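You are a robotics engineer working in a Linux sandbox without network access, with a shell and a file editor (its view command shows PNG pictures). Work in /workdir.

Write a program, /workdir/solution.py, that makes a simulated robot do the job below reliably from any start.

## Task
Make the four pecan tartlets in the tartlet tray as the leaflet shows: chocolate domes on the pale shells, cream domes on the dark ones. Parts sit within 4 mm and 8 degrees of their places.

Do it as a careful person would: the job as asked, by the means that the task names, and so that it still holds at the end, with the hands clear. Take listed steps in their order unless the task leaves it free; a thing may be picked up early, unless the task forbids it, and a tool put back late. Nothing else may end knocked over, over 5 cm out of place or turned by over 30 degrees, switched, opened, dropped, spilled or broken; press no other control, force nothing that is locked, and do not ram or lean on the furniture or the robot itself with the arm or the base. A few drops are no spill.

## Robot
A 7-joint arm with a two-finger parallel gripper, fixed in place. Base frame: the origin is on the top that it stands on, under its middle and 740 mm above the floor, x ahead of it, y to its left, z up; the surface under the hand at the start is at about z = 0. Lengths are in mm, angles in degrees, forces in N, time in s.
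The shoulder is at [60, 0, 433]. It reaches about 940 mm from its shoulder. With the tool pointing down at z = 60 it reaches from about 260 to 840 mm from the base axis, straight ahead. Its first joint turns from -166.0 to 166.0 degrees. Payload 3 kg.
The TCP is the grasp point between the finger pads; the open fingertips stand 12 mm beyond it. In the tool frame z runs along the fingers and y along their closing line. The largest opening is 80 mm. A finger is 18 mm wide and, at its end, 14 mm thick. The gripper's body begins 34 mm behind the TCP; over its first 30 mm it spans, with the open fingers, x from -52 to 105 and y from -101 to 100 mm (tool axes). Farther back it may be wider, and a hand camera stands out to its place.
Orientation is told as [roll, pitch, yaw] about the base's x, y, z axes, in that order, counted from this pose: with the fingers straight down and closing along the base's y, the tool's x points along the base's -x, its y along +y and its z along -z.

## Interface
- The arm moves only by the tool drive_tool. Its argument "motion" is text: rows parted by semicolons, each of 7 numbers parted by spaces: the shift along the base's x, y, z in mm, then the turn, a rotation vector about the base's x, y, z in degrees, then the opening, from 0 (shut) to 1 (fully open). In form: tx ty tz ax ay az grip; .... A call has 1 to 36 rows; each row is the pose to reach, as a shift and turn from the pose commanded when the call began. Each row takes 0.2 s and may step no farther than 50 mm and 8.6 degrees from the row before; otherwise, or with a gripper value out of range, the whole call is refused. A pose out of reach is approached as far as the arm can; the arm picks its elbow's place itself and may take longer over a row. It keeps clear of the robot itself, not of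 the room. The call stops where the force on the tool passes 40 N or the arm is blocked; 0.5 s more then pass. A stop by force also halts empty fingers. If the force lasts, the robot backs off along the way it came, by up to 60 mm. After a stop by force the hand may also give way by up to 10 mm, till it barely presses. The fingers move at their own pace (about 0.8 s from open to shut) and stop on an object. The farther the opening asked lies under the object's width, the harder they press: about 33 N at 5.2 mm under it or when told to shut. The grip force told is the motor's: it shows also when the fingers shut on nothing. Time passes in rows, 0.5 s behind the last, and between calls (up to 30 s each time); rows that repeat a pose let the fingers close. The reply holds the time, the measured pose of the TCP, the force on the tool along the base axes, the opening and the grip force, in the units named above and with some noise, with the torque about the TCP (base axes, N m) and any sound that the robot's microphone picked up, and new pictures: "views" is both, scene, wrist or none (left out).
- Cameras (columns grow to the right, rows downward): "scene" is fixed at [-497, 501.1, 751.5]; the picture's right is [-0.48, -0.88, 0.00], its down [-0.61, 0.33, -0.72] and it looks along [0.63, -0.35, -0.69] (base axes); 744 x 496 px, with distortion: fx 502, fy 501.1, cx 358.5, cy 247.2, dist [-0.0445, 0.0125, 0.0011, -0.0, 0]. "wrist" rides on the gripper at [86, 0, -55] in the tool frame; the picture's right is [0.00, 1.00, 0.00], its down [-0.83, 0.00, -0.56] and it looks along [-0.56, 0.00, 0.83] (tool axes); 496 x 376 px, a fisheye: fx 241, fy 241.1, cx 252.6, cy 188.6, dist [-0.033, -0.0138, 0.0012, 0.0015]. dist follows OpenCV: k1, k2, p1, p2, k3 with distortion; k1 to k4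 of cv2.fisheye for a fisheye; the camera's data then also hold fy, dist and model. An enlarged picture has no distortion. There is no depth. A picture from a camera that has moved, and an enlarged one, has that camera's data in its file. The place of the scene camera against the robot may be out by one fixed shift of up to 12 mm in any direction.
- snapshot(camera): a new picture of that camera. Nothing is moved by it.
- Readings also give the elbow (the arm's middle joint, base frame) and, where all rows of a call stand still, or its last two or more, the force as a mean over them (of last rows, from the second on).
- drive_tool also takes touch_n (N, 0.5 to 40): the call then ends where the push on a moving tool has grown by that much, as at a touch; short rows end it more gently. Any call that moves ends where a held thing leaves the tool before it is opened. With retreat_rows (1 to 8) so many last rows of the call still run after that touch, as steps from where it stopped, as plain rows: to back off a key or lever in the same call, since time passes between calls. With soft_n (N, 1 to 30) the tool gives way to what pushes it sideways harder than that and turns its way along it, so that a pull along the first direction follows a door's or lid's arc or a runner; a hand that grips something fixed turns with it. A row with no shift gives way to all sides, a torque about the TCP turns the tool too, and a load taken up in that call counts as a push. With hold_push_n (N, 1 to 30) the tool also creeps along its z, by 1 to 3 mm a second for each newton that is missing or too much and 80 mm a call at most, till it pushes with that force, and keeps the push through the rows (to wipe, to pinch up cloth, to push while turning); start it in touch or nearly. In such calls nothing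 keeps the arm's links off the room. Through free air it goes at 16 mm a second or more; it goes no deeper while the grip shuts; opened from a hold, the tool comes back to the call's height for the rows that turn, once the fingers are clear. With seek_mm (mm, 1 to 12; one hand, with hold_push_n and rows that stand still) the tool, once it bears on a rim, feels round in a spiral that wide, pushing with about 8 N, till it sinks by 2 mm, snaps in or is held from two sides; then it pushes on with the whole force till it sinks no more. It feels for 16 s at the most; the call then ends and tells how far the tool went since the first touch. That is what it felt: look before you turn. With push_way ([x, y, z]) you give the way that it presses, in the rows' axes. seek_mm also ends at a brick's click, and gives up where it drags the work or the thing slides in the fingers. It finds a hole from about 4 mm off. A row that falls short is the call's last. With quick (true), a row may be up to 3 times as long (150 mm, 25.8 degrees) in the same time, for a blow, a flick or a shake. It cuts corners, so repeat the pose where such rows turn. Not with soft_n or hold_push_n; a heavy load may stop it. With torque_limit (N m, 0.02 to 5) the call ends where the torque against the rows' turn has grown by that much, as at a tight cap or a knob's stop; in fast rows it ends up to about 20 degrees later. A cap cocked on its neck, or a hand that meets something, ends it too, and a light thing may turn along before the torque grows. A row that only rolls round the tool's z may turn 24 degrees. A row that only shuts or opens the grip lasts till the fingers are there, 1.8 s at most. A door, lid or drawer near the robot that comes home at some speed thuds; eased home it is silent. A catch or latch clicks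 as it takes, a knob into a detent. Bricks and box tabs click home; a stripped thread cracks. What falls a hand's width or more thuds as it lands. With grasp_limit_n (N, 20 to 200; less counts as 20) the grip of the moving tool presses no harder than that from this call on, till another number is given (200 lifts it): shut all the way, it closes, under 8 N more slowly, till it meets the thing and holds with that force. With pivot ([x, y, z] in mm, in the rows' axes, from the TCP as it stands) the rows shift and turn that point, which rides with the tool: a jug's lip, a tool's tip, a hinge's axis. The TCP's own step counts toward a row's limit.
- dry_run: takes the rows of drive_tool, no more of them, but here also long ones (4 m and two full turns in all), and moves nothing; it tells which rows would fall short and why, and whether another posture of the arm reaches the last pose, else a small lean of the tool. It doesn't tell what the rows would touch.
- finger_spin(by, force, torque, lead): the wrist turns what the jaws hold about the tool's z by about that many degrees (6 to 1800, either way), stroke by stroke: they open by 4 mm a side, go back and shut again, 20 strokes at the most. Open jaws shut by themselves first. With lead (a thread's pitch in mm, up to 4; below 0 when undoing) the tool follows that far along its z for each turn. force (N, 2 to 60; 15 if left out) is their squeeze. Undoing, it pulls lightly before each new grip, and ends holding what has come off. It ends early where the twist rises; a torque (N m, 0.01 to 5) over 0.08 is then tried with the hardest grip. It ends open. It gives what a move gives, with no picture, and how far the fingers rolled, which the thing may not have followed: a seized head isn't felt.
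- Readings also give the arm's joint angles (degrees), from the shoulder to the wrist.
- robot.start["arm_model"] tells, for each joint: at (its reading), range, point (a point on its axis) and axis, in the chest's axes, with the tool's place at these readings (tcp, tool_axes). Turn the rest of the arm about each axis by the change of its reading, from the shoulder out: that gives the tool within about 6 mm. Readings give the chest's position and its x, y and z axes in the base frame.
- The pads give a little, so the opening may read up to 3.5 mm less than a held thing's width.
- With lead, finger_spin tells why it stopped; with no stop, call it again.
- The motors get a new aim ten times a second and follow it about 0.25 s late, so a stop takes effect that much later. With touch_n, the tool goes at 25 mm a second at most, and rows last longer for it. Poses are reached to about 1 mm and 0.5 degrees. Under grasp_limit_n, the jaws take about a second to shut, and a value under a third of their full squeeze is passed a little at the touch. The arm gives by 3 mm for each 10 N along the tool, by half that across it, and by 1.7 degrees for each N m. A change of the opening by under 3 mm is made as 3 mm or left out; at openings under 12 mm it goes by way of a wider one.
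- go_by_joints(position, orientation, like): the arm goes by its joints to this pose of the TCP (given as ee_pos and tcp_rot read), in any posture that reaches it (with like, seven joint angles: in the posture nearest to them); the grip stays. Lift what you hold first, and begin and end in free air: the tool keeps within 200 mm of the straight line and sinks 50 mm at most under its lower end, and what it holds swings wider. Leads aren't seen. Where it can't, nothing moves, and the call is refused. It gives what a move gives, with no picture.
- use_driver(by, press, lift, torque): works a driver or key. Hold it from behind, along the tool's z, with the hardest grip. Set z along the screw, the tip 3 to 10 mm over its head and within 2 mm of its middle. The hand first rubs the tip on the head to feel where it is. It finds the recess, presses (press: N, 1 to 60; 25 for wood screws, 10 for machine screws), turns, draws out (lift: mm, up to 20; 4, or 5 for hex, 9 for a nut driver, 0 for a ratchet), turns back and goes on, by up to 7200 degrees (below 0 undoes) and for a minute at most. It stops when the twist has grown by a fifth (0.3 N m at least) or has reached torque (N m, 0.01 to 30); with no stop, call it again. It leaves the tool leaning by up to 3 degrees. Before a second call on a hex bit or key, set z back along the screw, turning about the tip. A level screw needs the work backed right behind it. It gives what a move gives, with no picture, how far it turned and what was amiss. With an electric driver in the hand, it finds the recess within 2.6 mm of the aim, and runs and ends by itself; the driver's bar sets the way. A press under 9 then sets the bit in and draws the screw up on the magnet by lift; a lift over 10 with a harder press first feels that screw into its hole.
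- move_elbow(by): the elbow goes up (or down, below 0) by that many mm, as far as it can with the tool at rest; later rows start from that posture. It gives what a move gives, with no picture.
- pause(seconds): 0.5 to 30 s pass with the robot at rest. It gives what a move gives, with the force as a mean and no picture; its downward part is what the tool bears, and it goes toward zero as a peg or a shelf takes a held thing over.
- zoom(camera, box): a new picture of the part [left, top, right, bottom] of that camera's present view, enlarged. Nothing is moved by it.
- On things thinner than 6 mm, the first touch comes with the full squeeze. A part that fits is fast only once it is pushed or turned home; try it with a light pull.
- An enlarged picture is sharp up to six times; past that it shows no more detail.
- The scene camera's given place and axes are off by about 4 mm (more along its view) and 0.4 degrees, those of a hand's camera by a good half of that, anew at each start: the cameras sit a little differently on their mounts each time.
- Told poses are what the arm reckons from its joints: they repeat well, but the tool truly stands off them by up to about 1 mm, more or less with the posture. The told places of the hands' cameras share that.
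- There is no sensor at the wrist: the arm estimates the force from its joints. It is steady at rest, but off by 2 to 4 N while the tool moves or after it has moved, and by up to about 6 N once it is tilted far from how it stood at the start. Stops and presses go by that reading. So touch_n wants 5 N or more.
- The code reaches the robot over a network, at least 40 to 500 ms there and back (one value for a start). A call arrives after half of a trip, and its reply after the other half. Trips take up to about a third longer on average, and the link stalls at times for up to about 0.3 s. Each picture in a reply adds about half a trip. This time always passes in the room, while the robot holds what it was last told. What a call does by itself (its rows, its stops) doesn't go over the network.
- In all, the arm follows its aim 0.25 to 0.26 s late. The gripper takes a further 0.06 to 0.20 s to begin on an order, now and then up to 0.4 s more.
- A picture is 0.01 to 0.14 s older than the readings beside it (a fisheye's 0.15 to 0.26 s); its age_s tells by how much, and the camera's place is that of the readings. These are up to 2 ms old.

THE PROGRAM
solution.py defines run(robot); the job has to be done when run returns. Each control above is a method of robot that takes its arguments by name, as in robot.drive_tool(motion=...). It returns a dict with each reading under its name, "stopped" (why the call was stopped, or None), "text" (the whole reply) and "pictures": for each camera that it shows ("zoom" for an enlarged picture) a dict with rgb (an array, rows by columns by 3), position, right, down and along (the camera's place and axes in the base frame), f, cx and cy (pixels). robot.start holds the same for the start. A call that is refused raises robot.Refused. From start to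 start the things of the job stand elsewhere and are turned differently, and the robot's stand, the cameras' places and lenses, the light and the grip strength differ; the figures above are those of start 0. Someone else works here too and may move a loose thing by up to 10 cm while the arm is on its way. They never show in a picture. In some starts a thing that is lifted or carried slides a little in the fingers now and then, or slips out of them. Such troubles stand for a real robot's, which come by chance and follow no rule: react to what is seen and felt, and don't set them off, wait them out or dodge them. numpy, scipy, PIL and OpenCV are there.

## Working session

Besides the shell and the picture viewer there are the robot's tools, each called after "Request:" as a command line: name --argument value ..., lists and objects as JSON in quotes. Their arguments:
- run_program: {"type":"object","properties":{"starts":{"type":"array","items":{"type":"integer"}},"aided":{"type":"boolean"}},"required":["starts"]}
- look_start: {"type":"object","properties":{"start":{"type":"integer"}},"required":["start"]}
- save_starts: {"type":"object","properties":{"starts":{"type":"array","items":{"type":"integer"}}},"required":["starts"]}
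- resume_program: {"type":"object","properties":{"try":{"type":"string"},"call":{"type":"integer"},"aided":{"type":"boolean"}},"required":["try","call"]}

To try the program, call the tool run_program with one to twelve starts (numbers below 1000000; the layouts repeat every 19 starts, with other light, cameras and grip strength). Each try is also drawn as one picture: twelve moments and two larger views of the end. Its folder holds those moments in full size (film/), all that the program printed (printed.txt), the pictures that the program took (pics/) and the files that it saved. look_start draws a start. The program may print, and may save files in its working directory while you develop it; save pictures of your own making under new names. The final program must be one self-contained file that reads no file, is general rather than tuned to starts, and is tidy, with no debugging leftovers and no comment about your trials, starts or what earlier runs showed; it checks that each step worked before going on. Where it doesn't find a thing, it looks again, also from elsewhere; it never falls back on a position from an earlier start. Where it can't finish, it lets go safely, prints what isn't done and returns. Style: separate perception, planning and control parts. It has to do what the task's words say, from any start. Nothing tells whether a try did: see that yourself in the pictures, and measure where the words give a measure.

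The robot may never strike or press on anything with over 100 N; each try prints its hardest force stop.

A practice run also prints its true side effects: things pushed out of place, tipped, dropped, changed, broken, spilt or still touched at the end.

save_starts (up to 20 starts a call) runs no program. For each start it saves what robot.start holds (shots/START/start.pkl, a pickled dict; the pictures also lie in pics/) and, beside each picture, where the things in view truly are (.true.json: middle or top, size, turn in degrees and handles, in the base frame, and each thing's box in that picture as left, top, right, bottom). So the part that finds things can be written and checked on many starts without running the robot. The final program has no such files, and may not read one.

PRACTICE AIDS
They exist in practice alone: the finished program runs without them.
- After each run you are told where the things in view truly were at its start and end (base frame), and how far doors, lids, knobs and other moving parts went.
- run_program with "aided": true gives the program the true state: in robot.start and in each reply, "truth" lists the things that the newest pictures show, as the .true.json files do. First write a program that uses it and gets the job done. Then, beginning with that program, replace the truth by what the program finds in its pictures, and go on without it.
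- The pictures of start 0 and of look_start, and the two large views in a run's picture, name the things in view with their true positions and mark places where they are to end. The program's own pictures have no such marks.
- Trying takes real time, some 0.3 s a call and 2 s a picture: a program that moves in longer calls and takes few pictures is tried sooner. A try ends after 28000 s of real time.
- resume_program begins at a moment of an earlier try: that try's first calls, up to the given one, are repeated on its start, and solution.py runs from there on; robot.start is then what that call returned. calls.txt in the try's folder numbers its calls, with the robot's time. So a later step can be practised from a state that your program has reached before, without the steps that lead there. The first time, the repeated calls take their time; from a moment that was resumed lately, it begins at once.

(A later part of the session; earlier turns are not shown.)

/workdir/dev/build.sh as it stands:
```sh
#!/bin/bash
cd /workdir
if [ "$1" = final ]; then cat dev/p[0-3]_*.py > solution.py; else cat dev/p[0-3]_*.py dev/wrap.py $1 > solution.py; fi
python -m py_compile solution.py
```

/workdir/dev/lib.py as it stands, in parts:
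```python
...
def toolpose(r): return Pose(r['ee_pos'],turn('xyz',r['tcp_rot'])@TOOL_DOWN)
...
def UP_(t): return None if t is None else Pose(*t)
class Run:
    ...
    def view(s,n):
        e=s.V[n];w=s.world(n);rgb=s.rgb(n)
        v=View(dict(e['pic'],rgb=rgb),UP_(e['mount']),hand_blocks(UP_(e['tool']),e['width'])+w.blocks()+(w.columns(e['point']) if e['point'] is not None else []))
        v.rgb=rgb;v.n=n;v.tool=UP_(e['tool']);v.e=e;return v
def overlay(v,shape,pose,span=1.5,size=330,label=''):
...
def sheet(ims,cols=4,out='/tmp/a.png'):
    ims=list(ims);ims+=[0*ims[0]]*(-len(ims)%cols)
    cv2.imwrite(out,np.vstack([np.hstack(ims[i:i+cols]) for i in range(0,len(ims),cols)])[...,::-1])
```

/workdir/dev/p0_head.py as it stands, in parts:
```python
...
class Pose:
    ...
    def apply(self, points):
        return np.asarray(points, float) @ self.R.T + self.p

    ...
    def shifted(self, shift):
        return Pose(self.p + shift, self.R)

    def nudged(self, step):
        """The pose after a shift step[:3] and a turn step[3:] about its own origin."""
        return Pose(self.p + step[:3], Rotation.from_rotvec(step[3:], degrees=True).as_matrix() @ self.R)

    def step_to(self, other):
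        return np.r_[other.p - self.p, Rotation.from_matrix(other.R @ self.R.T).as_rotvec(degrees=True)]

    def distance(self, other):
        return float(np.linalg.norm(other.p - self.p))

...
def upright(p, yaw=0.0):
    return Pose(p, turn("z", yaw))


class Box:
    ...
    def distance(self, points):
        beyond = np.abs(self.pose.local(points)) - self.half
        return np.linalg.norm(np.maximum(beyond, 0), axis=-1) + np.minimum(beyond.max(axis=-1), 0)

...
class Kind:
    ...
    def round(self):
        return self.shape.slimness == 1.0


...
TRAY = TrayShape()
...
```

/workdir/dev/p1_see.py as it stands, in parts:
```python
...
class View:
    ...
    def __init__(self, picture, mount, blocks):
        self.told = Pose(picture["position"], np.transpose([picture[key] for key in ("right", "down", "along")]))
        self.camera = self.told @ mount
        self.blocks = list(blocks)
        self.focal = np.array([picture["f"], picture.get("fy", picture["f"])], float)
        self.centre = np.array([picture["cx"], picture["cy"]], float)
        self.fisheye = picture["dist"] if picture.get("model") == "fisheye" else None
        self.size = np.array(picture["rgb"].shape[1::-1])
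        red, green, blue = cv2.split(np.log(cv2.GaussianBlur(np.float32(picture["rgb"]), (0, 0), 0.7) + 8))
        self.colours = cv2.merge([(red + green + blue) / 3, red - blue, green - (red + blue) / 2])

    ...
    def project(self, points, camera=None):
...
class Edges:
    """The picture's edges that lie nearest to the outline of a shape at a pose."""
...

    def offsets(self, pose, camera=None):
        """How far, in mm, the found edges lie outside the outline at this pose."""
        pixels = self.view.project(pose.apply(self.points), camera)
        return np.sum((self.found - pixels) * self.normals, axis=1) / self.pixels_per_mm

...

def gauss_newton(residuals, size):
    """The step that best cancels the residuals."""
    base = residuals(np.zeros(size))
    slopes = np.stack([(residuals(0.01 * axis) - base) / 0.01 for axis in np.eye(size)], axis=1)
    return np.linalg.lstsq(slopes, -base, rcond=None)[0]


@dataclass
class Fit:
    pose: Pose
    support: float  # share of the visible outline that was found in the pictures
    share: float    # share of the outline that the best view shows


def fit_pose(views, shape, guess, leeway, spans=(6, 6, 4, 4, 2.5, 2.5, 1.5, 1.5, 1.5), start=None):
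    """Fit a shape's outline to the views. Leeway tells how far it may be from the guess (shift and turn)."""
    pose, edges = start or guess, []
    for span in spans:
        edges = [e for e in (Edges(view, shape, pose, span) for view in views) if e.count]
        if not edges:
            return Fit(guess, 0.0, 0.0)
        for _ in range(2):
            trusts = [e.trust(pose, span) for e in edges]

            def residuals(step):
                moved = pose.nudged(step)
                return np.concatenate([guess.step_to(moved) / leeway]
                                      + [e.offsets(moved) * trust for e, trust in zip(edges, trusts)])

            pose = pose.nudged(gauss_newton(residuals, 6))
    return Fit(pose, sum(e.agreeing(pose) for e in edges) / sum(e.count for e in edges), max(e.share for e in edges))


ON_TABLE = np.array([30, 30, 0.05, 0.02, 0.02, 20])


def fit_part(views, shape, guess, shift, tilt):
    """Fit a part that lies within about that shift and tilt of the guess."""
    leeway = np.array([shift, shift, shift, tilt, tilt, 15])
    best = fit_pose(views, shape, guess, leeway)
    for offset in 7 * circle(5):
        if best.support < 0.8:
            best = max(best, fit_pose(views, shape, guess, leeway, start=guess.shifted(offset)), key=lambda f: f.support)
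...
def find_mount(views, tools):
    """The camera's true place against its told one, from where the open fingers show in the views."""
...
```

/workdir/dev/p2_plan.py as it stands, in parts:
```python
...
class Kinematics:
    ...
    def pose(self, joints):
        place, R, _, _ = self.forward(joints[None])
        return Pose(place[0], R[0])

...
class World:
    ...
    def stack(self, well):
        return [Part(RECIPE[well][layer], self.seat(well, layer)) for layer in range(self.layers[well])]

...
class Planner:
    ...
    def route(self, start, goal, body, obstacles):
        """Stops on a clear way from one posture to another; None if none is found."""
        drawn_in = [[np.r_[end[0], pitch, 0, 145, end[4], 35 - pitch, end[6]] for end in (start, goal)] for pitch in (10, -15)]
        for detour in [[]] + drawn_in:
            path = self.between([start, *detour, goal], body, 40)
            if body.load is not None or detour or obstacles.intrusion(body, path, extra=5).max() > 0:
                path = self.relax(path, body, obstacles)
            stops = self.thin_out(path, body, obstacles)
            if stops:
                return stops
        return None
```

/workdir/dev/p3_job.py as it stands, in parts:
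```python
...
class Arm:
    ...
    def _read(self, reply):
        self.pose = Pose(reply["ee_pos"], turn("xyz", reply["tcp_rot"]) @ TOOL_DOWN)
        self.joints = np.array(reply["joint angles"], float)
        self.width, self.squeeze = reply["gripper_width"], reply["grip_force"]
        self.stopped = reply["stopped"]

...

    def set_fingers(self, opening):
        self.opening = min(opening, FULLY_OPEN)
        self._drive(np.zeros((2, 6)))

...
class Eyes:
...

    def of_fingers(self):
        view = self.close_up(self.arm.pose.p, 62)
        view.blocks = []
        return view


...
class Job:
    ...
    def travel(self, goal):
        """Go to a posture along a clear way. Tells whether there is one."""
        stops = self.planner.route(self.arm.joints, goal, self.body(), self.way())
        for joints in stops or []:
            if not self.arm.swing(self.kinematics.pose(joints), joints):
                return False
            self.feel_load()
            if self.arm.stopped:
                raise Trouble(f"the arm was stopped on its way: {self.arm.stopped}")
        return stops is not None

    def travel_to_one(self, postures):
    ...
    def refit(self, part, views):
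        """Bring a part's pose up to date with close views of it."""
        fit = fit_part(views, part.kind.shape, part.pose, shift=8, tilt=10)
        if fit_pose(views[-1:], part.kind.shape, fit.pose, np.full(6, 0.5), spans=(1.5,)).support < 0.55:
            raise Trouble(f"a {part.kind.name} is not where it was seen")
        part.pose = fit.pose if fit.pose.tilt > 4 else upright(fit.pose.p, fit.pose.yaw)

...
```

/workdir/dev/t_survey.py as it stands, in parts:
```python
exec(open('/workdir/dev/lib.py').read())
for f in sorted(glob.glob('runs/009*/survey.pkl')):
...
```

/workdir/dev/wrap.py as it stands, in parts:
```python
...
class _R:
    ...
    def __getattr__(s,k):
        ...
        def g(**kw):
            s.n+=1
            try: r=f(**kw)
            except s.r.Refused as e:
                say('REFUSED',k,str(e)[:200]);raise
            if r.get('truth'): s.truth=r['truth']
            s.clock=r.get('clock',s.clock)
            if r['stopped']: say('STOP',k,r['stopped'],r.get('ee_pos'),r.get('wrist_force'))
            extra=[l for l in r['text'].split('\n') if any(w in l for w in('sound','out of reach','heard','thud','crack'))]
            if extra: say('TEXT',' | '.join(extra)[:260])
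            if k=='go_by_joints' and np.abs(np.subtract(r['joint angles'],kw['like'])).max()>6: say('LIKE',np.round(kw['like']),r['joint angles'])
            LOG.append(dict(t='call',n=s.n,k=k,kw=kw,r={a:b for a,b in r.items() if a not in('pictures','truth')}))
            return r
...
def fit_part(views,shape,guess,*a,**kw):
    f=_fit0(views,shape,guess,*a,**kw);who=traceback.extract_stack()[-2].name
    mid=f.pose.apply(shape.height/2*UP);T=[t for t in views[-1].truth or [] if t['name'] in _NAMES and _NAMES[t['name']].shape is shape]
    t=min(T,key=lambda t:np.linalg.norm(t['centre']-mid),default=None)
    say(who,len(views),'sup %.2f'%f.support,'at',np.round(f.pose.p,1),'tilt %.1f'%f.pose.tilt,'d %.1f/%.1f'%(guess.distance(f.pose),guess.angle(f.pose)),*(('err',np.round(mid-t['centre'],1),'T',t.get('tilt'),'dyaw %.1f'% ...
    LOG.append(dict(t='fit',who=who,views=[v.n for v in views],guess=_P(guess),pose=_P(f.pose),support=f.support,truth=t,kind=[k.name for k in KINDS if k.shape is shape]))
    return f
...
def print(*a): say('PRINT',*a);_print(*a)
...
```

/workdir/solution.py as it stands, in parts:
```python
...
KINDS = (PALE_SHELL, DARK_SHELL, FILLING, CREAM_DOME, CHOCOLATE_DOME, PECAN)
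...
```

View /tmp/a.png

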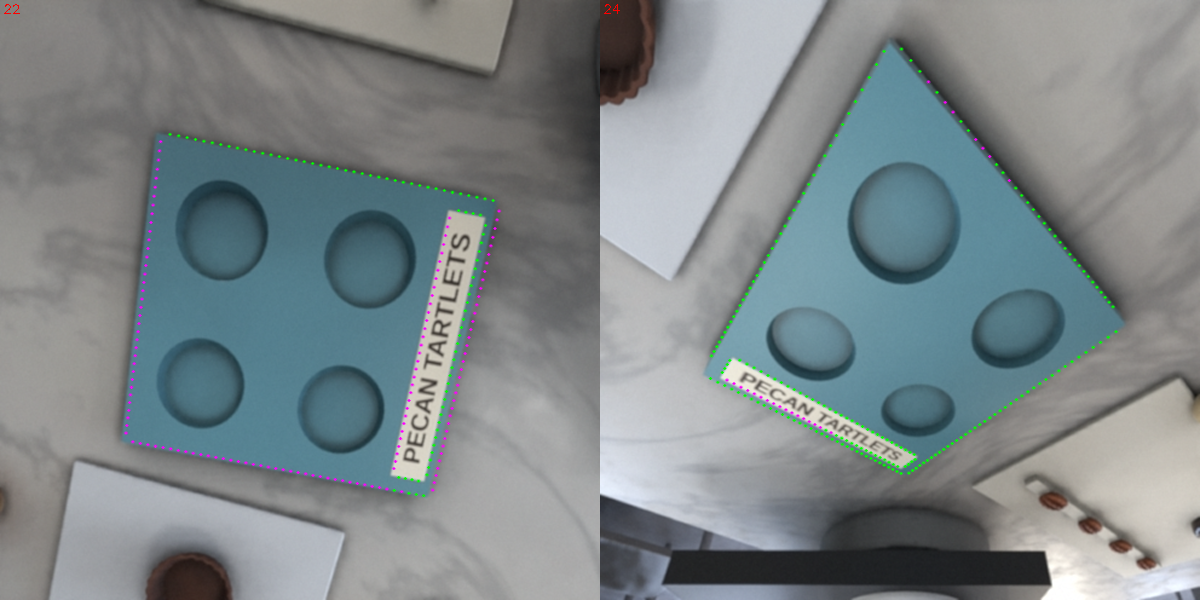

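```bash
cd /workdir && cat > /tmp/f.py <<'E'
exec(open('/workdir/dev/lib.py').read())
R=Run('010');g=upright((328,4,0),-130);m=UP_(R.V[25]['mount'])
C={e['n']:e for e in R.log if e['t']=='call'}
for n in R.V:
    v=R.view(n);v.camera=v.told@m
    if 'of_fingers' in v.e['stack']:
        v.camera=v.told;v.blocks=[];print(n,'mount',find_mount([v],[v.tool]).p);continue
    f=fit_pose([v],TRAY,g,np.array([30,30,10,.02,.02,20]))
    k=max(k for k in C if k<n and 'ee_pos' in C[k]['r'])
    if f.share>.5: print(n,f.pose.p-g.p,'%.2f sup %.2f'%(f.pose.yaw,f.support),'in cam',(f.pose.p-g.p)@v.told.R,'| tool vs reading',toolpose(C[k]['r']).step_to(v.tool).round(2),v.e['pic']['age_s'], 'cmd',np.subtract(C[k]['r']['ee_pos'],C[k]['kw']['position']))
print(C[24]['r'])
E
python /tmp/f.py
```

```text
5 mount [ 1.2  0.7 -0.5]
7 [ 1.   0.9 -1.1] -130.24 sup 0.83 in cam [ 1.3 -0.4  1.1] | tool vs reading [-0.4 -0.4 -0.3 -0.1 -0.  -0.1] 0.197 cmd [0.  0.8 0.2]
8 mount [ 1.3  0.8 -0.5]
10 [ 1.1 -0.8  2.4] -130.04 sup 1.00 in cam [-0.5  1.8 -2.1] | tool vs reading [-0.5 -0.4  0.1  0.1 -0.4  0.2] 0.205 cmd [ 0.   0.4 -0.2]
11 mount [ 1.2  0.8 -0.5]
13 [-0.8  1.   1.4] -130.08 sup 0.90 in cam [ 1.2 -0.  -1.4] | tool vs reading [-0.1 -0.   0.3  0.2 -0.1  0.1] 0.22 cmd [-0.1  0.1 -0.5]
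14 mount [ 1.2  0.8 -0.5]
16 [ 4.1 -4.1 -0.9] -129.98 sup 0.86 in cam [-5.3 -2.4  0.4] | tool vs reading [ 0.7  0.2 -0.1 -0.  -0.   0. ] 0.208 cmd [-0.5  0.3  0. ]
17 mount [ 1.2  0.7 -0.5]
22 [ 0.6 -0.4  1.5] -130.21 sup 0.86 in cam [-0.8  0.2 -1.5] | tool vs reading [ 0.3  0.2  0.1 -0.   0.  -0. ] 0.205 cmd [ 0.   0.  -0.3]
24 [-2.1  0.1  0.2] -130.21 sup 1.00 in cam [-0.1  1.3  1.6] | tool vs reading [-0.1  0.2  0.2 -0.1  0.1 -0. ] 0.198 cmd [-0.2  0.2  0.2]
25 [-1.   0.1  0.3] -130.23 sup 1.00 in cam [-0.1  0.8  0.7] | tool vs reading [-0.1  0.2  0.3 -0.1  0.1 -0. ] 0.22 cmd [-0.2  0.2  0.2]
{'stopped': None, 'text': '1.42 times; it has an f, cx and cy of its own', '1.42 times; it has an f, cx and cy of its own': ''}
```

```bash
cd /workdir && python - <<'E'
s=open('dev/p1_see.py').read()
a=s.index('def gauss_newton');b=s.index('ON_TABLE =')
s=s[:a]+'''@dataclass
class Fit:
    pose: Pose
    support: float = 0.0  # share of the visible outline that was found in the pictures
    latest: float = 0.0   # the same for the last view alone
    share: float = 0.0    # share of the outline that the best view shows


def fit_pose(views, shape, guess, leeway, spans=(6, 6, 4, 4, 2.5, 2.5, 1.5, 1.5, 1.5), start=None):
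    """Fit a shape's outline to the views. Leeway tells how far it may be from the guess (shift and turn).

    Each view may see the thing slightly askew, the more the farther away its camera is.
    """
    pose, askew = start or guess, np.zeros((len(views), 3))
    slack = np.repeat([0.004 * view.camera.distance(guess) for view in views], 3)
    firmness = 1 / np.r_[leeway, slack]
    for span in spans:
        edges = {i: Edges(view, shape, pose.shifted(askew[i]), span) for i, view in enumerate(views)}
        edges = {i: found for i, found in edges.items() if found.count}
        if not edges:
            return Fit(guess)
        for _ in range(2):
            rows, wanted = [np.diag(firmness)], [-np.r_[guess.step_to(pose), askew.ravel()] * firmness]
            for i, found in edges.items():
                offsets, slopes = found.equations(pose.shifted(askew[i]), span)
                rows.append(np.hstack([slopes, np.kron(np.eye(len(views))[i], slopes[:, :3])]))
                wanted.append(-offsets)
            step = np.linalg.lstsq(np.vstack(rows), np.concatenate(wanted), rcond=None)[0]
            pose, askew = pose.nudged(step[:6]), askew + step[6:].reshape(-1, 3)
    agreeing = {i: found.agreeing(pose.shifted(askew[i])) for i, found in edges.items()}
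    return Fit(pose, np.concatenate(list(agreeing.values())).mean(), np.mean(agreeing.get(len(views) - 1, 0)),
               max(found.share for found in edges.values()))


'''+s[b:]
a=s.index('    def offsets(self');b=s.index('@dataclass\nclass Fit')
s=s[:a]+'''    def offsets(self, pose):
        """How far, in mm, the found edges lie outside the outline at this pose."""
        pixels = self.view.project(pose.apply(self.points))
        return np.sum((self.found - pixels) * self.normals, axis=1) / self.pixels_per_mm

    def equations(self, pose, span):
        """The offsets and how they change with the pose, weighted so that stray edges count little."""
        offsets = self.offsets(pose)
        slopes = np.stack([self.offsets(pose.nudged(step)) - offsets for step in 0.01 * np.eye(6)], axis=1) / 0.01
        width = np.maximum(0.25 * span, 1.5 * self.blur)
        trust = np.sqrt(self.strength) / (1 + (offsets / width) ** 2) / np.hypot(self.blur, 0.1 * span) / 3
        return offsets * trust, slopes * trust[:, None]

    def agreeing(self, pose):
        return (np.abs(self.offsets(pose)) < 0.3 + 2 * self.blur) & (self.strength > 0.2)


'''+s[b:]
open('dev/p1_see.py','w').write(s)
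s=open('dev/p3_job.py').read()
s=s.replace('''        if fit_pose(views[-1:], part.kind.shape, fit.pose, np.full(6, 0.5), spans=(1.5,)).support < 0.55:''','''        if fit.latest < 0.5:''')
s=s.replace('''    def set_fingers(self''','''    def settle(self):
        self._read(self.robot.pause(seconds=0.5))

    def set_fingers(self''')
s=s.replace('''        return stops is not None
''','''        if stops:
            self.arm.settle()
        return stops is not None
''')
open('dev/p3_job.py','w').write(s)
s=open('dev/wrap.py').read()
s=s.replace("'sup %.2f'%f.support","'sup %.2f/%.2f'%(f.support,f.latest)").replace("if k=='go_by_joints' and np.abs(np.subtract(r['joint angles'],kw['like'])).max()>6","if k=='go_by_joints' and np.abs(np.subtract(r['joint angles'],kw['like']))[[1,3,4,5,6]].max()>6")
open('dev/wrap.py','w').write(s)
E
cat > /tmp/f.py <<'E'
exec(open('/workdir/dev/lib.py').read())
R=Run('010');V=[R.view(n) for n in (22,24)];g=UP_(V[0].e['tray']);f=fit_pose(V,TRAY,g,ON_TABLE);print(f.pose.p,f.pose.yaw,f.support,f.latest)
E
python /tmp/f.py; python dev/t_survey.py | cut -c1-250; dev/build.sh
```

```text
[327.3   3.8   0. ] -130.21239717413346 0.9263392857142857 0.9955357142857143
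runs/009_start0/survey.pkl [ 5.1  0.1 -0. ] leaf [475.5 349.8  -0. ] -51.2 0.0 tray [255.3 145.3   0. ] -51.4 0.8533791523482245 t 3.5 0.5 1.2
    [([256.0, 146.0, 8.0], -51.0)]Traceback (most recent call last):
  File "/workdir/dev/t_survey.py", line 14, in <module>
    o.append('%s %.0f m%.0f'%(p.kind.name[:4],d,p.misfit)+('' if NAMES[t['name']] is p.kind and d<12 else ' WRONG %s'%p.pose.p))
                                                ^^^^^^^^
AttributeError: 'Part' object has no attribute 'misfit'
```

Request:
run_program --starts '[1]' --aided true

```text
start 1: the program ran to its end; ended at 480 s after 403 calls; force stops 0; side effects: tl shell0 broken; tl shell2 broken; tl shell3 broken; picture: runs/011_start1/film.png
truly, at the start (base frame, mm): tartlet tray middle [328.0, 4.0, 8.0], turned -130.0 degrees; plain tartlet shell middle [641.0, 268.0, 16.0], turned 43.0 degrees; pecan filling disc middle [808.0, 275.0, 8.0], turned -112.0 degrees; chocolate dome middle [77.0, -459.0, 12.0], turned 165.0 degrees; pecan half middle [153.0, -146.0, 19.0], turned -129.0 degrees; cocoa tartlet shell middle [349.0, 249.0, 10.0], turned 0.0 degrees; pecan filling disc middle [416.0, 353.0, 8.0], turned -152.0 degrees; bourbon cream dome middle [279.0, -237.0, 12.0], turned 28.0 degrees; pecan half middle [102.0, -201.0, 19.0], turned -137.0 degrees; cocoa tartlet shell middle [477.0, 115.0, 16.0], turned -104.0 degrees; pecan filling disc middle [579.0, -13.0, 8.0], turned -148.0 degrees; bourbon cream dome middle [216.0, -297.0, 13.0], turned 92.0 degrees; plain tartlet shell middle [536.0, 224.0, 16.0], turned 38.0 degrees; pecan filling disc middle [600.0, 173.0, 14.0], turned 171.0 degrees; chocolate dome middle [95.0, -341.0, 15.0], turned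 57.0 degrees; pecan half middle [1.0, -311.0, 19.0], turned -137.0 degrees
truly, at the end (base frame, mm): tartlet tray middle [328.0, 4.0, 8.0], turned -130.0 degrees; plain tartlet shell middle [333.0, 61.0, 17.0], turned 144.0 degrees; pecan filling disc middle [808.0, 275.0, 8.0], turned -112.0 degrees; chocolate dome middle [77.0, -459.0, 12.0], turned 165.0 degrees; pecan half middle [153.0, -146.0, 19.0], turned -129.0 degrees; cocoa tartlet shell middle [273.0, -8.0, 17.0], turned 19.0 degrees; pecan filling disc middle [416.0, 353.0, 8.0], turned -152.0 degrees; bourbon cream dome middle [279.0, -237.0, 12.0], turned 28.0 degrees; pecan half middle [102.0, -201.0, 19.0], turned -137.0 degrees; cocoa tartlet shell middle [478.0, 115.0, 16.0], turned -104.0 degrees; pecan filling disc middle [579.0, -13.0, 8.0], turned -148.0 degrees; bourbon cream dome middle [216.0, -297.0, 13.0], turned 92.0 degrees; plain tartlet shell middle [536.0, 225.0, 16.0], turned 38.0 degrees; pecan filling disc middle [600.0, 173.0, 14.0], turned 171.0 degrees; chocolate dome middle [95.0, -341.0, 15.0], turned 57.0 degrees; pecan half middle [1.0, -311.0, 19.0], turned -137.0 degrees
the fingers missed a dark shell
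the fingers missed a pale shell
a pale shell slipped out of the fingers
a pale shell is not where it was seen
a pale shell is not where it was seen
a pale shell slipped out of the fingers
a pale shell is not where it was seen
a pale shell is not where it was seen
a pale shell is not where it was seen
a pale shell is not where it was seen
a pale shell is not where it was seen
a pale shell is not where it was seen
a pale shell is not where it was seen
a pale shell is not where it was seen
a pale shell is not where it was seen
a pale shell is not where it was seen
a pale shell is not where it was seen
a pale shell is not where it was seen
a pale shell is not where it was seen
a pale shell is not where it was seen
a pale shell is not where it was seen
a pale shell is not where it was seen
calls 403 clock 479.2 real 213 cpu 43
```

```bash
cd /workdir && head -75 runs/011*/log.txt | cut -c1-200
```

```text
[32] tray [327.2   4.2   0. ] -130.2 mount [ 1.2  0.8 -0.5] loose 16
[36] refit 1 sup 0.95/0.95 at [477.  116.3   8.2] tilt 0.9 d 5.2/1.7 err [0.  1.1 1.7] T 0 
[36] == grasps dark shell [477. 116.   8.] 677 [  15.   32.    2.  140.   19.   14. -156.] lean 8 w 57 cost 3.0
[39] refit 2 sup 1.00/1.00 at [477.3 115.8   7.4] tilt 1.0 d 1.0/3.2 err [0.2 0.9 0.9] T 0 
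[41] refit 3 sup 0.99/0.99 at [477.2 115.7   7.3] tilt 1.1 d 0.1/3.6 err [0.1 0.9 0.8] T 0 
[43] STOP drive_tool stopped in row 2: the held thing left the tool; the commanded pose is now the measured one [477.3, 115.7, 33.5] [-0.2, 1.3, 0.0]
[43] fingers 54.0 -> 53.8  0.1 N
[44] fingers 51.0 -> 50.7  0.0 N
[44] PRINT the fingers missed a dark shell
[45] fingers 59.7 -> 59.7  0.1 N
[54] refit 1 sup 0.94/0.94 at [350.1 248.9   3.3] tilt 0.8 d 1.0/0.8 err [1.  0.  2.8] T 0 
[54] == grasps dark shell [350. 249.   3.] 637 [ 19.  33.  11. 152. -21.  -5. -65.] lean 8 w 57 cost 2.9
[57] refit 2 sup 1.00/1.00 at [350.  248.7   1.5] tilt 0.9 d 1.8/3.9 err [ 0.9 -0.1  1. ] T 0 
[59] refit 3 sup 0.99/1.00 at [349.9 248.7   1.2] tilt 1.2 d 0.2/1.3 err [ 0.9 -0.2  0.7] T 0 
[61] fingers 54.0 -> 55.0  5.2 N
[63] watch_load 1 sup 0.99/0.99 at [350.5 249.3  41.3] tilt 1.7 d 0.2/2.5 err [0.4 0.6 0.8] T 0 
[63] seatings [273.   -8.9   5. ] 74 [ -23.   34.   -1.  153. -126.   -4.  -37.] cost 1.8
[67] watch_load 1 sup 1.00/1.00 at [273.   -8.4  41.7] tilt 0.4 d 0.2/0.3 err [ 0.1 -0.4  1.2] T 2 
[70] watch_load 1 sup 0.99/0.99 at [272.8  -8.8  23.1] tilt 0.3 d 0.4/0.2 err [-0.2  0.2  0.6] T 2 
[76] LIKE [ -41.   24.   -2.  156. -130.  -11. -183.] [-41.8, 24.5, 1.8, 153.6, -141.5, -10.9, -168.4]
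[83] refit 1 sup 0.98/0.98 at [535.1 222.7   8.2] tilt 2.1 d 5.2/2.3 err [-0.6 -1.1  1.7] T 0 
[83] == grasps pale shell [535. 223.   8.] 731 [  25.   44.   -0.  111.   -0.   48. -180.] lean 22 w 57 cost 2.4
[86] refit 2 sup 0.97/0.94 at [535.7 223.3   7.8] tilt 0.8 d 0.9/1.8 err [-0.4 -0.8  1.3] T 0 
[88] refit 3 sup 0.95/0.91 at [535.7 223.4   7.8] tilt 1.0 d 0.1/6.6 err [-0.4 -0.7  1.3] T 0 
[90] STOP drive_tool stopped in row 2: the held thing left the tool; the commanded pose is now the measured one [534.2, 222.6, 35.0] [0.8, 1.1, 0.9]
[90] fingers 54.0 -> 54.2  0.1 N
[91] fingers 51.0 -> 51.5  0.1 N
[91] PRINT the fingers missed a pale shell
[101] refit 1 sup 0.97/0.97 at [639.5 266.6   8.4] tilt 2.0 d 5.5/2.1 err [-1.3 -1.1  1.9] T 0 
[101] == grasps pale shell [640. 267.   8.] 746 [  20.   52.    5.   96.    0.   39. -151.] lean 8 w 57 cost 2.4
[104] refit 2 sup 0.97/0.96 at [640.2 267.3   7.6] tilt 0.7 d 1.2/3.1 err [-0.9 -0.8  1.1] T 0 
[106] refit 3 sup 0.99/0.97 at [640.6 267.3   8. ] tilt 0.9 d 0.6/1.5 err [-0.6 -0.7  1.5] T 0 
[108] STOP drive_tool stopped in row 2: the held thing left the tool; the commanded pose is now the measured one [640.1, 267.7, 34.3] [1.0, 1.3, 0.5]
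[108] fingers 54.0 -> 48.4  14.1 N
[109] PRINT a pale shell slipped out of the fingers
[119] refit 1 sup 0.84/0.84 at [537.2 218.7   6.4] tilt 23.7 d 6.2/23.7 err [ 0.4 -1.9 -0.9] T 0 
[119] == grasps pale shell [537. 219.   6.] 431 [ 29.  39.  -3. 126.  -0.  18. -96.] lean 22 w 57 cost 2.7
[122] refit 2 sup 0.61/0.38 at [538.2 218.5  11.1] tilt 28.2 d 4.9/4.7 err [ 1.  -1.7  3.5] T 0 
[122] PRINT a pale shell is not where it was seen
[132] refit 1 sup 0.91/0.91 at [639.  263.5   7. ] tilt 22.9 d 7.1/22.9 err [-1.3 -0.9 -0.2] T 0 
[132] == grasps pale shell [639. 263.   7.] 497 [ 28.  50.  -3. 102.  -0.  27. -47.] lean 22 w 57 cost 2.8
[135] refit 2 sup 0.62/0.36 at [639.4 262.7  10.5] tilt 26.1 d 3.6/3.4 err [-0.9 -1.2  3. ] T 0 
[135] PRINT a pale shell is not where it was seen
[145] refit 1 sup 0.89/0.89 at [540.5 220.5   7.8] tilt 24.9 d 2.4/6.6 err [ 2.7 -0.5  0.4] T 0 
[145] == grasps pale shell [540. 221.   8.] 441 [  31.   39.   -4.  129.   -0.   10. -100.] lean 22 w 57 cost 2.6
[148] refit 2 sup 0.61/0.69 at [537.1 222.8  10. ] tilt 16.7 d 4.6/8.8 err [0.6 1.1 3.1] T 0 
[148] == grasps pale shell [537. 223.  10.] 700 [  17.   39.    8.  126.    0.   18. -105.] lean 22 w 57 cost 2.3
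[151] refit 3 sup 0.66/0.82 at [536.2 223.7   8.1] tilt 12.2 d 2.3/4.9 err [0.1 1.4 1.4] T 0 
[153] refit 4 sup 0.67/0.89 at [536.5 223.4   8.3] tilt 8.7 d 0.4/4.9 err [0.7 0.6 1.7] T 0 
[155] STOP drive_tool stopped in row 2: the held thing left the tool; the commanded pose is now the measured one [533.3, 227.5, 34.5] [0.5, 0.9, 0.3]
[155] fingers 54.0 -> 48.0  13.4 N
[156] PRINT a pale shell slipped out of the fingers
[166] refit 1 sup 0.92/0.92 at [638.8 262.8   7.6] tilt 23.9 d 2.6/1.2 err [-1.3 -1.4  0.3] T 0 
[166] == grasps pale shell [639. 263.   8.] 468 [ 29.  50.  -3. 101.  -0.  29. -46.] lean 22 w 57 cost 2.7
[169] refit 2 sup 0.63/0.71 at [640.8 266.3   9.6] tilt 15.5 d 4.5/9.2 err [-0.1  0.9  2.7] T 0 
[169] == grasps pale shell [641. 266.  10.] 730 [ 26.  50.  -0. 100.  -0.  29. -64.] lean 15 w 57 cost 2.3
[172] refit 3 sup 0.66/0.74 at [640.9 266.9   9.1] tilt 14.2 d 0.7/3.5 err [-0.   1.2  2.3] T 0 
[174] refit 4 sup 0.68/0.72 at [641.2 267.3   8.2] tilt 12.0 d 1.0/4.5 err [0.1 1.3 1.5] T 0 
[176] fingers 54.0 -> 55.0  4.7 N
[178] watch_load 1 sup 0.86/0.86 at [639.6 268.1  46.6] tilt 8.7 d 1.2/4.4 err [0.4 1.5 3. ] T 0 
[178] seatings [331.1  59.8   5. ] 165 [  -7.   27.    7.  161.  -43.    6. -139.] cost 1.5
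[184] watch_load 1 sup 0.80/0.80 at [330.6  60.5  41.6] tilt 1.0 d 0.2/1.8 err [-1.3 -0.4  2.1] T 9 
[187] watch_load 1 sup 0.88/0.88 at [330.3  59.8  23. ] tilt 0.5 d 0.3/2.5 err [-0.6 -0.2  2.5] T 8 
[199] refit 1 sup 0.99/0.99 at [537.2 222.8  -3.8] tilt 13.8 d 7.4/15.0 err [  0.9   0.1 -10.6] T 0 
[199] == grasps pale shell [537. 223.  -4.] 302 [ 24.  39.   2. 127.   0.  13. -69.] lean 15 w 57 cost 2.3
[202] refit 2 sup 0.52/0.06 at [537.3 222.7  -6.1] tilt 14.8 d 2.3/1.1 err [  1.1   0.2 -13. ] T 0 
[202] PRINT a pale shell is not where it was seen
[212] refit 1 sup 0.95/0.95 at [532.7 220.1  -6.1] tilt 18.1 d 3.8/6.8 err [ -2.7  -2.  -13. ] T 0 
[212] == grasps pale shell [533. 220.  -6.] 112 [ 31.  39.  -4. 125.  -0.  17. -49.] lean 15 w 57 cost 2.5
[215] refit 2 sup 0.51/0.07 at [532.8 219.9  -6.3] tilt 18.2 d 0.3/0.3 err [ -2.6  -2.2 -13.3] T 0 
[215] PRINT a pale shell is not where it was seen
[225] refit 1 sup 0.96/0.96 at [537.1 222.   -5.2] tilt 15.7 d 1.0/4.9 err [  1.   -0.4 -12. ] T 0 
[225] == grasps pale shell [537. 222.  -5.] 197 [ 27.  39.  -1. 126.  -0.  16. -68.] lean 15 w 57 cost 2.3
[228] refit 2 sup 0.53/0.06 at [536.9 221.7  -2.5] tilt 16.6 d 2.7/4.1 err [ 0.7 -0.6 -9.4] T 0 
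[228] PRINT a pale shell is not where it was seen
```

```bash
cd /workdir && cat > /tmp/f.py <<'E'
exec(open('/workdir/dev/lib.py').read())
R=Run('011');C={e['n']:e for e in R.log if e['t']=='call'}
for n in (40,42,43,60,61,62,89,90,107,108,175,176): 
    r=C[n]['r'];print(n,C[n]['kw']['motion'][-50:],'|',r['clock'],r['ee_pos'],r['tcp_rot'],r['wrist_force'],r['gripper_width'],r['grip_force'])
print(C[43]['r']['text'])
F=[f for f in R.fits if f['views'][-1] in(36,39,41,63,70,83,86,88,119,122,199,202)]
K={k.name:k for k in KINDS}
sheet([overlay(R.view(f['views'][-1]),K[f['kind'][0]].shape,UP_(f['pose'])) for f in F])
E
python /tmp/f.py; grep -n "" runs/008*/printed.txt | cut -c1-220 | head -50; tail -32 runs/008*/solution.py
```

```text
40 99 -0.3822 -22.4877 -0.0000 -0.0000 -3.0860 0.8875 | 54.8 [476.4, 116.4, 46.4] [0.1, -8.2, 150.3] [0.7, 1.1, 1.3] 71.0 0.0
42 119 -0.3627 -12.9884 -0.0065 -0.2231 3.3880 0.8875 | 56.8 [477.0, 115.6, 34.2] [0.1, -7.8, 153.7] [-0.2, 1.3, 0.1] 71.0 0.0
43 ; 0.0000 0.0000 0.0000 0.0000 0.0000 0.0000 0.6750 | 58.1 [477.3, 115.7, 33.5] [0.1, -7.8, 153.7] [-0.2, 1.3, 0.0] 53.8 0.1
60 2045 0.1741 -13.6397 -0.0477 0.0868 -0.4097 0.8875 | 79.6 [349.8, 249.5, 27.0] [-0.1, -8.0, 119.0] [0.2, 1.1, 0.8] 71.0 0.1
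61 ; 0.0000 0.0000 0.0000 0.0000 0.0000 0.0000 0.6750 | 81.0 [349.7, 249.4, 27.1] [-0.1, -8.0, 118.5] [0.0, 0.9, 0.6] 55.0 5.2
62  0.0000 0.0000 39.7287 0.0000 0.0000 0.0000 0.6750 | 82.9 [350.0, 249.5, 66.9] [-0.1, -7.9, 118.5] [0.0, 0.5, 0.1] 55.0 4.8
89 0.3635 0.1193 -12.9678 0.2905 0.0548 6.5996 0.8875 | 116.9 [534.1, 222.6, 34.8] [-0.2, -22.1, -145.7] [0.7, 1.0, 0.8] 71.0 0.0
90 ; 0.0000 0.0000 0.0000 0.0000 0.0000 0.0000 0.6750 | 118.2 [534.2, 222.6, 35.0] [-0.1, -22.1, -145.7] [0.8, 1.1, 0.9] 54.2 0.1
107 0.0206 0.3537 -12.3184 0.0050 0.0999 1.4289 0.8875 | 138.1 [640.0, 267.5, 34.2] [0.1, -8.0, 177.9] [0.8, 1.4, 0.5] 71.0 0.1
108 ; 0.0000 0.0000 0.0000 0.0000 0.0000 0.0000 0.6750 | 139.6 [640.1, 267.7, 34.3] [0.0, -8.3, 178.0] [1.0, 1.3, 0.5] 48.4 14.1
175 4737 0.1076 -12.9717 2.3014 -1.3588 -3.6433 0.8875 | 222.1 [641.0, 274.5, 34.5] [-1.9, -3.6, 82.2] [1.8, 1.9, -0.3] 70.6 0.0
176 ; 0.0000 0.0000 0.0000 0.0000 0.0000 0.0000 0.6750 | 223.8 [640.9, 274.4, 34.4] [-1.9, -3.5, 82.2] [1.8, 1.9, -0.2] 55.0 4.7
clock: 58.1
ee_pos: [477.3, 115.7, 33.5]
tcp_rot: [0.1, -7.8, 153.7]
wrist_force: [-0.2, 1.3, 0.0]
mean force: [-0.23, 1.42, 0.1]
ft_torque: [-0.04, -0.11, 0.06]
gripper_width: 53.8
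grip_force: 0.1
joint angles: [13.3, 39.0, 3.2, 137.2, 18.3, 10.1, -156.1]
elbow: [315.0, 64.9, 627.0]
joints allow a turn about the tool's z of: [310.0, -110.0]
chest position: [0.1, 0.1, 433.0]
chest axes: [[1.0, 0.0, 0.0], [0.0, 1.0, 0.0], [0.0, 0.0, 1.0]]
stopped in row 2: the held thing left the tool; the commanded pose is now the measured one
1:(66, 544)
2:   grip z 25.2 asked 57 w 57.0 F 0.1 None
3:   wait z 25.2 asked 57 w 57.0 F 0.0 None
4:   lift z 39.9 asked 57 w 57.0 F 0.1 None
5:   wait z 39.9 asked 57 w 57.0 F 0.1 None
6:   down z 25.8 asked 57 w 57.0 F 0.1 None
7:   grip z 25.7 asked 56 w 55.9 F 0.1 None
8:   wait z 25.7 asked 56 w 55.9 F 0.1 None
9:   lift z 39.7 asked 56 w 55.9 F 0.0 None
10:   wait z 39.7 asked 56 w 55.9 F 0.1 None
11:   down z 25.7 asked 56 w 55.9 F 0.0 None
12:   grip z 25.6 asked 55 w 55.1 F 0.0 None
13:   wait z 25.6 asked 55 w 55.1 F 0.0 None
14:   lift z 40.0 asked 55 w 55.1 F 0.1 None
15:   wait z 40.0 asked 55 w 55.1 F 0.1 None
16:   down z 25.5 asked 55 w 55.1 F 0.1 None
17:(50, 327)
18:   grip z 24.3 asked 54 w 55.5 F 4.4 None
19:   wait z 24.3 asked 54 w 55.5 F 4.4 None
20:   lift z 40.0 asked 54 w 55.5 F 5.2 None
21:   wait z 40.0 asked 54 w 55.5 F 4.5 None
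22:   down z 26.2 asked 54 w 55.5 F 4.6 None
23:(213, 288)
24:   grip z 30.9 asked 53 w 55.1 F 5.7 None
25:   wait z 30.9 asked 53 w 55.1 F 5.0 None
26:   lift z 45.9 asked 53 w 55.1 F 5.8 None
27:   wait z 45.8 asked 53 w 55.1 F 4.7 None
28:   down z 31.4 asked 53 w 55.1 F 5.2 None
29:(322, 424)
30:   grip z 31.1 asked 52 w 54.4 F 7.6 None
31:   wait z 31.1 asked 52 w 54.4 F 8.0 None
32:   lift z 46.2 asked 52 w 54.4 F 7.9 None
33:   wait z 46.0 asked 52 w 54.4 F 7.8 None
34:   down z 31.4 asked 52 w 54.4 F 7.5 None
35:(536, 348)
36:off [536. 348.  55.] [534.3 348.8  54.1] clock: 91.5 | ee_pos: [534.3, 348.8, 54.1] | tcp_rot: [-0.1, 0.0, 36.2] | wrist_force: [0.2, -0.1, 0.0] | ft_torque: [0.01, 0.11, 0.03] | gripper_width: 60.7 | grip_force: 0.0 
37:   grip z 22.9 asked 48 w 48.5 F 0.1 None
38:   wait z 22.9 asked 48 w 48.5 F 0.1 None
39:   lift z 37.9 asked 48 w 48.5 F 0.0 None
40:   wait z 37.9 asked 48 w 48.5 F 0.0 None
41:   down z 23.5 asked 48 w 48.5 F 0.1 None
42:   grip z 23.6 asked 47 w 45.9 F 3.6 None
43:   wait z 23.6 asked 47 w 45.9 F 3.7 None
44:   lift z 37.7 asked 47 w 45.9 F 3.1 None
45:   wait z 37.7 asked 47 w 45.9 F 3.1 None
46:   down z 23.8 asked 47 w 45.9 F 3.7 None
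47:   grip z 23.7 asked 46 w 46.6 F 2.2 None
48:   wait z 23.7 asked 46 w 46.6 F 1.7 None
49:   lift z 38.2 asked 46 w 46.6 F 1.9 None
50:   wait z 38.2 asked 46 w 46.6 F 2.4 None
            e=np.concatenate([(p-x)/300,Ro.from_matrix(R@Rc.transpose(0,2,1)).as_rotvec()],1)
            J=np.concatenate([np.cross(A,x[:,None]-P)/300,A],2).transpose(0,2,1)
            if fix is not None: J[:,:,fix]=0
            dq=(J.transpose(0,2,1)@np.linalg.solve(J@J.transpose(0,2,1)+1e-3*np.eye(6),e[:,:,None]))[:,:,0]
            dq*=np.minimum(1,0.3/np.maximum(np.abs(dq).max(1,keepdims=True),1e-9))
            q+=np.degrees(dq)
        return q,np.linalg.norm(e,axis=1)
import time
def run(robot):
    A=Arm(robot);T=robot.start['truth'];K=Kin(robot.start)
    def gj(p,yaw,lean,j5):
        a=az(p);q=np.array([[a,30,0,150,j5,0,a-yaw-j5]])
        q,e=K.ik(np.array(p,float),ori(yaw,lean).as_matrix()@T0,q,fix=4)
        A.last=robot.go_by_joints(position=list(map(float,p)),orientation=[0,-lean,(yaw+180)%360-180],like=q[0].tolist())
        A.yaw=yaw
    def st(n): print('  ',n,'z',A.p[2],'asked',A.g,'w',A.last['gripper_width'],'F',A.last['grip_force'],A.last['stopped'])
    def pic(): A.zoomat(A.p+[0,0,-12],50)
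    for X,top,d,w,gs in [((66,544),19,6,57,[57,56,55]),((50,327),19,6,57,[54]),((213,288),25,6,57,[53]),((322,424),25,6,57,[52]),
                        ((536,348),15,4,48,[48,47,46]),((180,661),15,4,48,[45]),((424,603),15,4,48,[44]),((223,382),21,4,48,[43]),
                        ((398,-109),18,14,42,[42,41,40,39,38])]:
        y=az(X);print(X)
        gj([*X,150],y,0,0)
        A.go([*X,top+40],y,g=w+12)
        A.go([*X,top-d+12],y,step=15)
        for g in gs:
            A.grip(g);st('grip')
            A.last=robot.pause(seconds=1);st('wait')
            A.go([*X,top-d+12+15],y,step=5);st('lift');pic()
            A.last=robot.pause(seconds=3);st('wait')
            A.go([*X,top-d+12+0.5],y,step=5);st('down')
            A.grip(w+8)
        A.go([*X,100],y)
```

View /tmp/a.png

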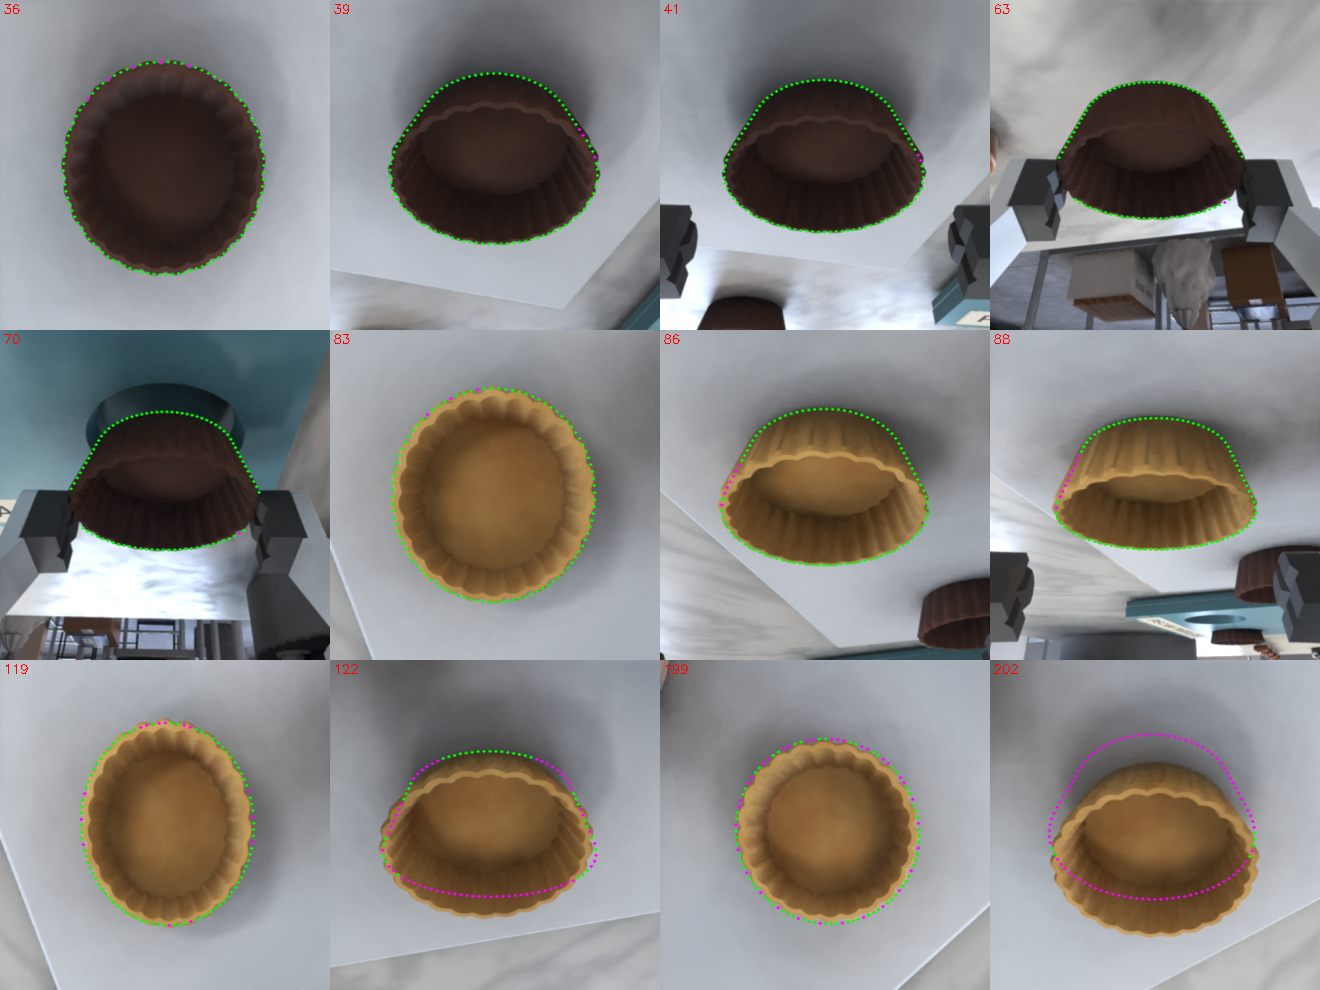

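```bash
cd /workdir && grep -E "^\(|grip z" runs/008*/printed.txt | cut -c1-120; grep -n "fingers [0-9]" runs/011*/log.txt; grep -h -i -E "grip|force| N" runs/006*/printed.txt | cut -c1-200 | head -30
```

```text
(66, 544)
   grip z 25.2 asked 57 w 57.0 F 0.1 None
   grip z 25.7 asked 56 w 55.9 F 0.1 None
   grip z 25.6 asked 55 w 55.1 F 0.0 None
(50, 327)
   grip z 24.3 asked 54 w 55.5 F 4.4 None
(213, 288)
   grip z 30.9 asked 53 w 55.1 F 5.7 None
(322, 424)
   grip z 31.1 asked 52 w 54.4 F 7.6 None
(536, 348)
   grip z 22.9 asked 48 w 48.5 F 0.1 None
   grip z 23.6 asked 47 w 45.9 F 3.6 None
   grip z 23.7 asked 46 w 46.6 F 2.2 None
(180, 661)
   grip z 22.8 asked 45 w 45.5 F 3.2 None
(424, 603)
   grip z 23.0 asked 44 w 45.1 F 5.2 None
(223, 382)
   grip z 29.0 asked 43 w 45.1 F 5.6 None
(398, -109)
   grip z 15.9 asked 42 w 42.2 F 0.0 None
   grip z 16.2 asked 41 w 40.7 F 6.6 None
   grip z 17.1 asked 40 w 41.1 F 3.9 None
   grip z 16.6 asked 39 w 40.7 F 5.6 None
   grip z 17.0 asked 38 w 40.3 F 8.3 None
7:[43] fingers 54.0 -> 53.8  0.1 N
8:[44] fingers 51.0 -> 50.7  0.0 N
10:[45] fingers 59.7 -> 59.7  0.1 N
15:[61] fingers 54.0 -> 55.0  5.2 N
26:[90] fingers 54.0 -> 54.2  0.1 N
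27:[91] fingers 51.0 -> 51.5  0.1 N
34:[108] fingers 54.0 -> 48.4  14.1 N
51:[155] fingers 54.0 -> 48.0  13.4 N
59:[176] fingers 54.0 -> 55.0  4.7 N
gj [218, 391, 150] [ 68.  16.   0. 151.   0.  13.   0.] [0.] -> [217.8 390.7 149.4] [-0.1, 0.2, 68.0] [68.9, 16.4, -0.7, 150.8, 0.6, 13.1, -0.4] dq 43 dp 236 dt 1.9 real 0.4 None
down [217.7 391.3  32.3] [0.3, 0.2, 67.9] [67.4, 39.2, 0.5, 142.5, 0.3, -1.5, -0.4] [-0.8, -0.3, 0.8] 73.0 0.0 5.2 None
grip [217.7 391.3  32.2] [0.3, 0.2, 67.9] [67.4, 39.2, 0.5, 142.5, 0.3, -1.5, -0.4] [-0.7, -0.3, 0.6] 50.8 19.3 7.5 None
lift [218.1 391.1  90.2] [-0.4, 0.0, 68.4] [68.9, 28.0, -0.8, 147.5, -0.2, 4.5, 0.0] [-0.3, 1.0, -0.3] 44.4 16.5 9.6 None
over [328.5 267.7  89.9] [0.2, 0.0, 45.0] [45.3, 25.8, 0.4, 154.6, 3.6, -0.5, -2.9] [-1.6, 0.6, -0.3] 44.4 16.8 12.2 None
near [328.5 267.9  36. ] [0.2, 0.0, 45.0] [44.6, 37.4, 0.9, 149.8, 3.3, -7.2, -3.0] [-0.3, 0.0, 0.5] 44.4 16.6 14.3 None
STOP stopped in row 5: the force on the tool changed by as much as was asked; the commanded pose now lies on the row's line, as far along as the tool got
off [328.20596033 267.98793345  26.        ] [328.  268.7  33.4] clock: 16.4 | ee_pos: [328.0, 268.7, 33.4] | tcp_rot: [0.2, 0.0, 45.0] | wrist_force: [-0.1, -0.1, 0.8] | ft_torque: [0.08, -0.03, -0.0
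touch [328.  268.7  33.4] [0.2, 0.0, 45.0] [44.7, 37.9, 1.0, 149.5, 3.4, -7.4, -2.9] [-0.1, -0.1, 0.8] 44.4 16.7 16.4 stopped in row 5: the force on the tool changed by as much as was asked; the comma
wrist_force: [-0.1, -0.1, 0.8]
gripper_width: 44.4
grip_force: 16.7
stopped in row 5: the force on the tool changed by as much as was asked; the commanded pose now lies on the row's line, as far along as the tool got
open [328.  268.7  33.3] [0.2, 0.0, 45.0] [44.7, 37.9, 1.0, 149.5, 3.4, -7.4, -2.9] [0.1, 0.1, 1.0] 67.4 0.0 18.3 None
gj [347, 487, 150] [ 60.  31.   0. 123.   0.  27.   0.] [0.] -> [347.  487.1 149.9] [0.0, 0.1, 59.5] [59.7, 30.5, -0.2, 122.8, 0.2, 26.8, -0.2] dq 32 dp 226 dt 2.7 real 0.5 None
down [347.2 487.2  29.5] [0.0, 0.1, 59.5] [59.3, 48.2, 0.2, 115.5, -0.4, 16.4, 0.3] [-1.6, 0.2, 0.3] 64.4 0.0 26.6 None
grip [347.2 487.3  29.5] [0.0, 0.0, 59.5] [59.3, 48.2, 0.2, 115.5, -0.4, 16.3, 0.3] [-1.7, 0.1, 0.4] 42.2 17.8 29.1 None
lift [347.3 486.7  90.1] [0.0, -0.1, 59.5] [59.0, 39.0, 0.4, 120.2, -0.6, 20.7, 0.4] [-1.8, 1.1, 0.6] 42.2 17.5 31.4 None
over [328.2 268.2  90.4] [0.2, 0.0, 45.0] [44.8, 25.7, 0.5, 154.7, 1.9, -0.4, -1.6] [-1.4, 0.9, 0.0] 42.2 17.6 34.4 None
near [328.1 268.4  39.2] [0.0, -0.3, 45.0] [45.0, 36.7, 0.4, 150.3, 1.9, -7.4, -1.5] [-1.6, -0.1, 0.8] 42.2 17.1 36.5 None
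STOP stopped in row 4: the force on the tool changed by as much as was asked; the commanded pose now lies on the row's line, as far along as the tool got
off [328.20596033 267.98793345  29.5       ] [328.  268.5  38.3] clock: 38.4 | ee_pos: [328.0, 268.5, 38.3] | tcp_rot: [0.0, -0.3, 45.0] | wrist_force: [-1.4, -0.6, 1.1] | ft_torque: [0.1, -0.19, 0.07
touch [328.  268.5  38.3] [0.0, -0.3, 45.0] [45.0, 36.9, 0.4, 150.1, 1.9, -7.4, -1.5] [-1.4, -0.6, 1.1] 42.2 17.3 38.4 stopped in row 4: the force on the tool changed by as much as was asked; the comm
wrist_force: [-1.4, -0.6, 1.1]
gripper_width: 42.2
grip_force: 17.3
stopped in row 4: the force on the tool changed by as much as was asked; the commanded pose now lies on the row's line, as far along as the tool got
open [328.  268.6  38.4] [-0.4, -0.1, 45.0] [46.1, 36.9, -0.3, 150.1, 2.2, -7.0, -1.3] [-0.4, -0.5, 1.3] 58.1 0.1 40.2 None
gj [np.float64(328.2059603342365), np.float64(267.9879334489628), 150] [ 45.  13.   0. 158.   0.   9.   0.] [0.] -> [328.3 268.2 150.1] [0.2, 0.1, 45.0] [45.1, 12.6, 0.0, 158.3, 1.4, 9.3, -1.2] dq 11 
down [ 262.6 -190.2   23.4] [0.1, -0.2, -43.6] [26.5, 54.0, -39.0, 151.2, 118.1, 35.2, -78.3] [-0.1, 1.2, -0.1] 58.2 0.1 51.8 None
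```

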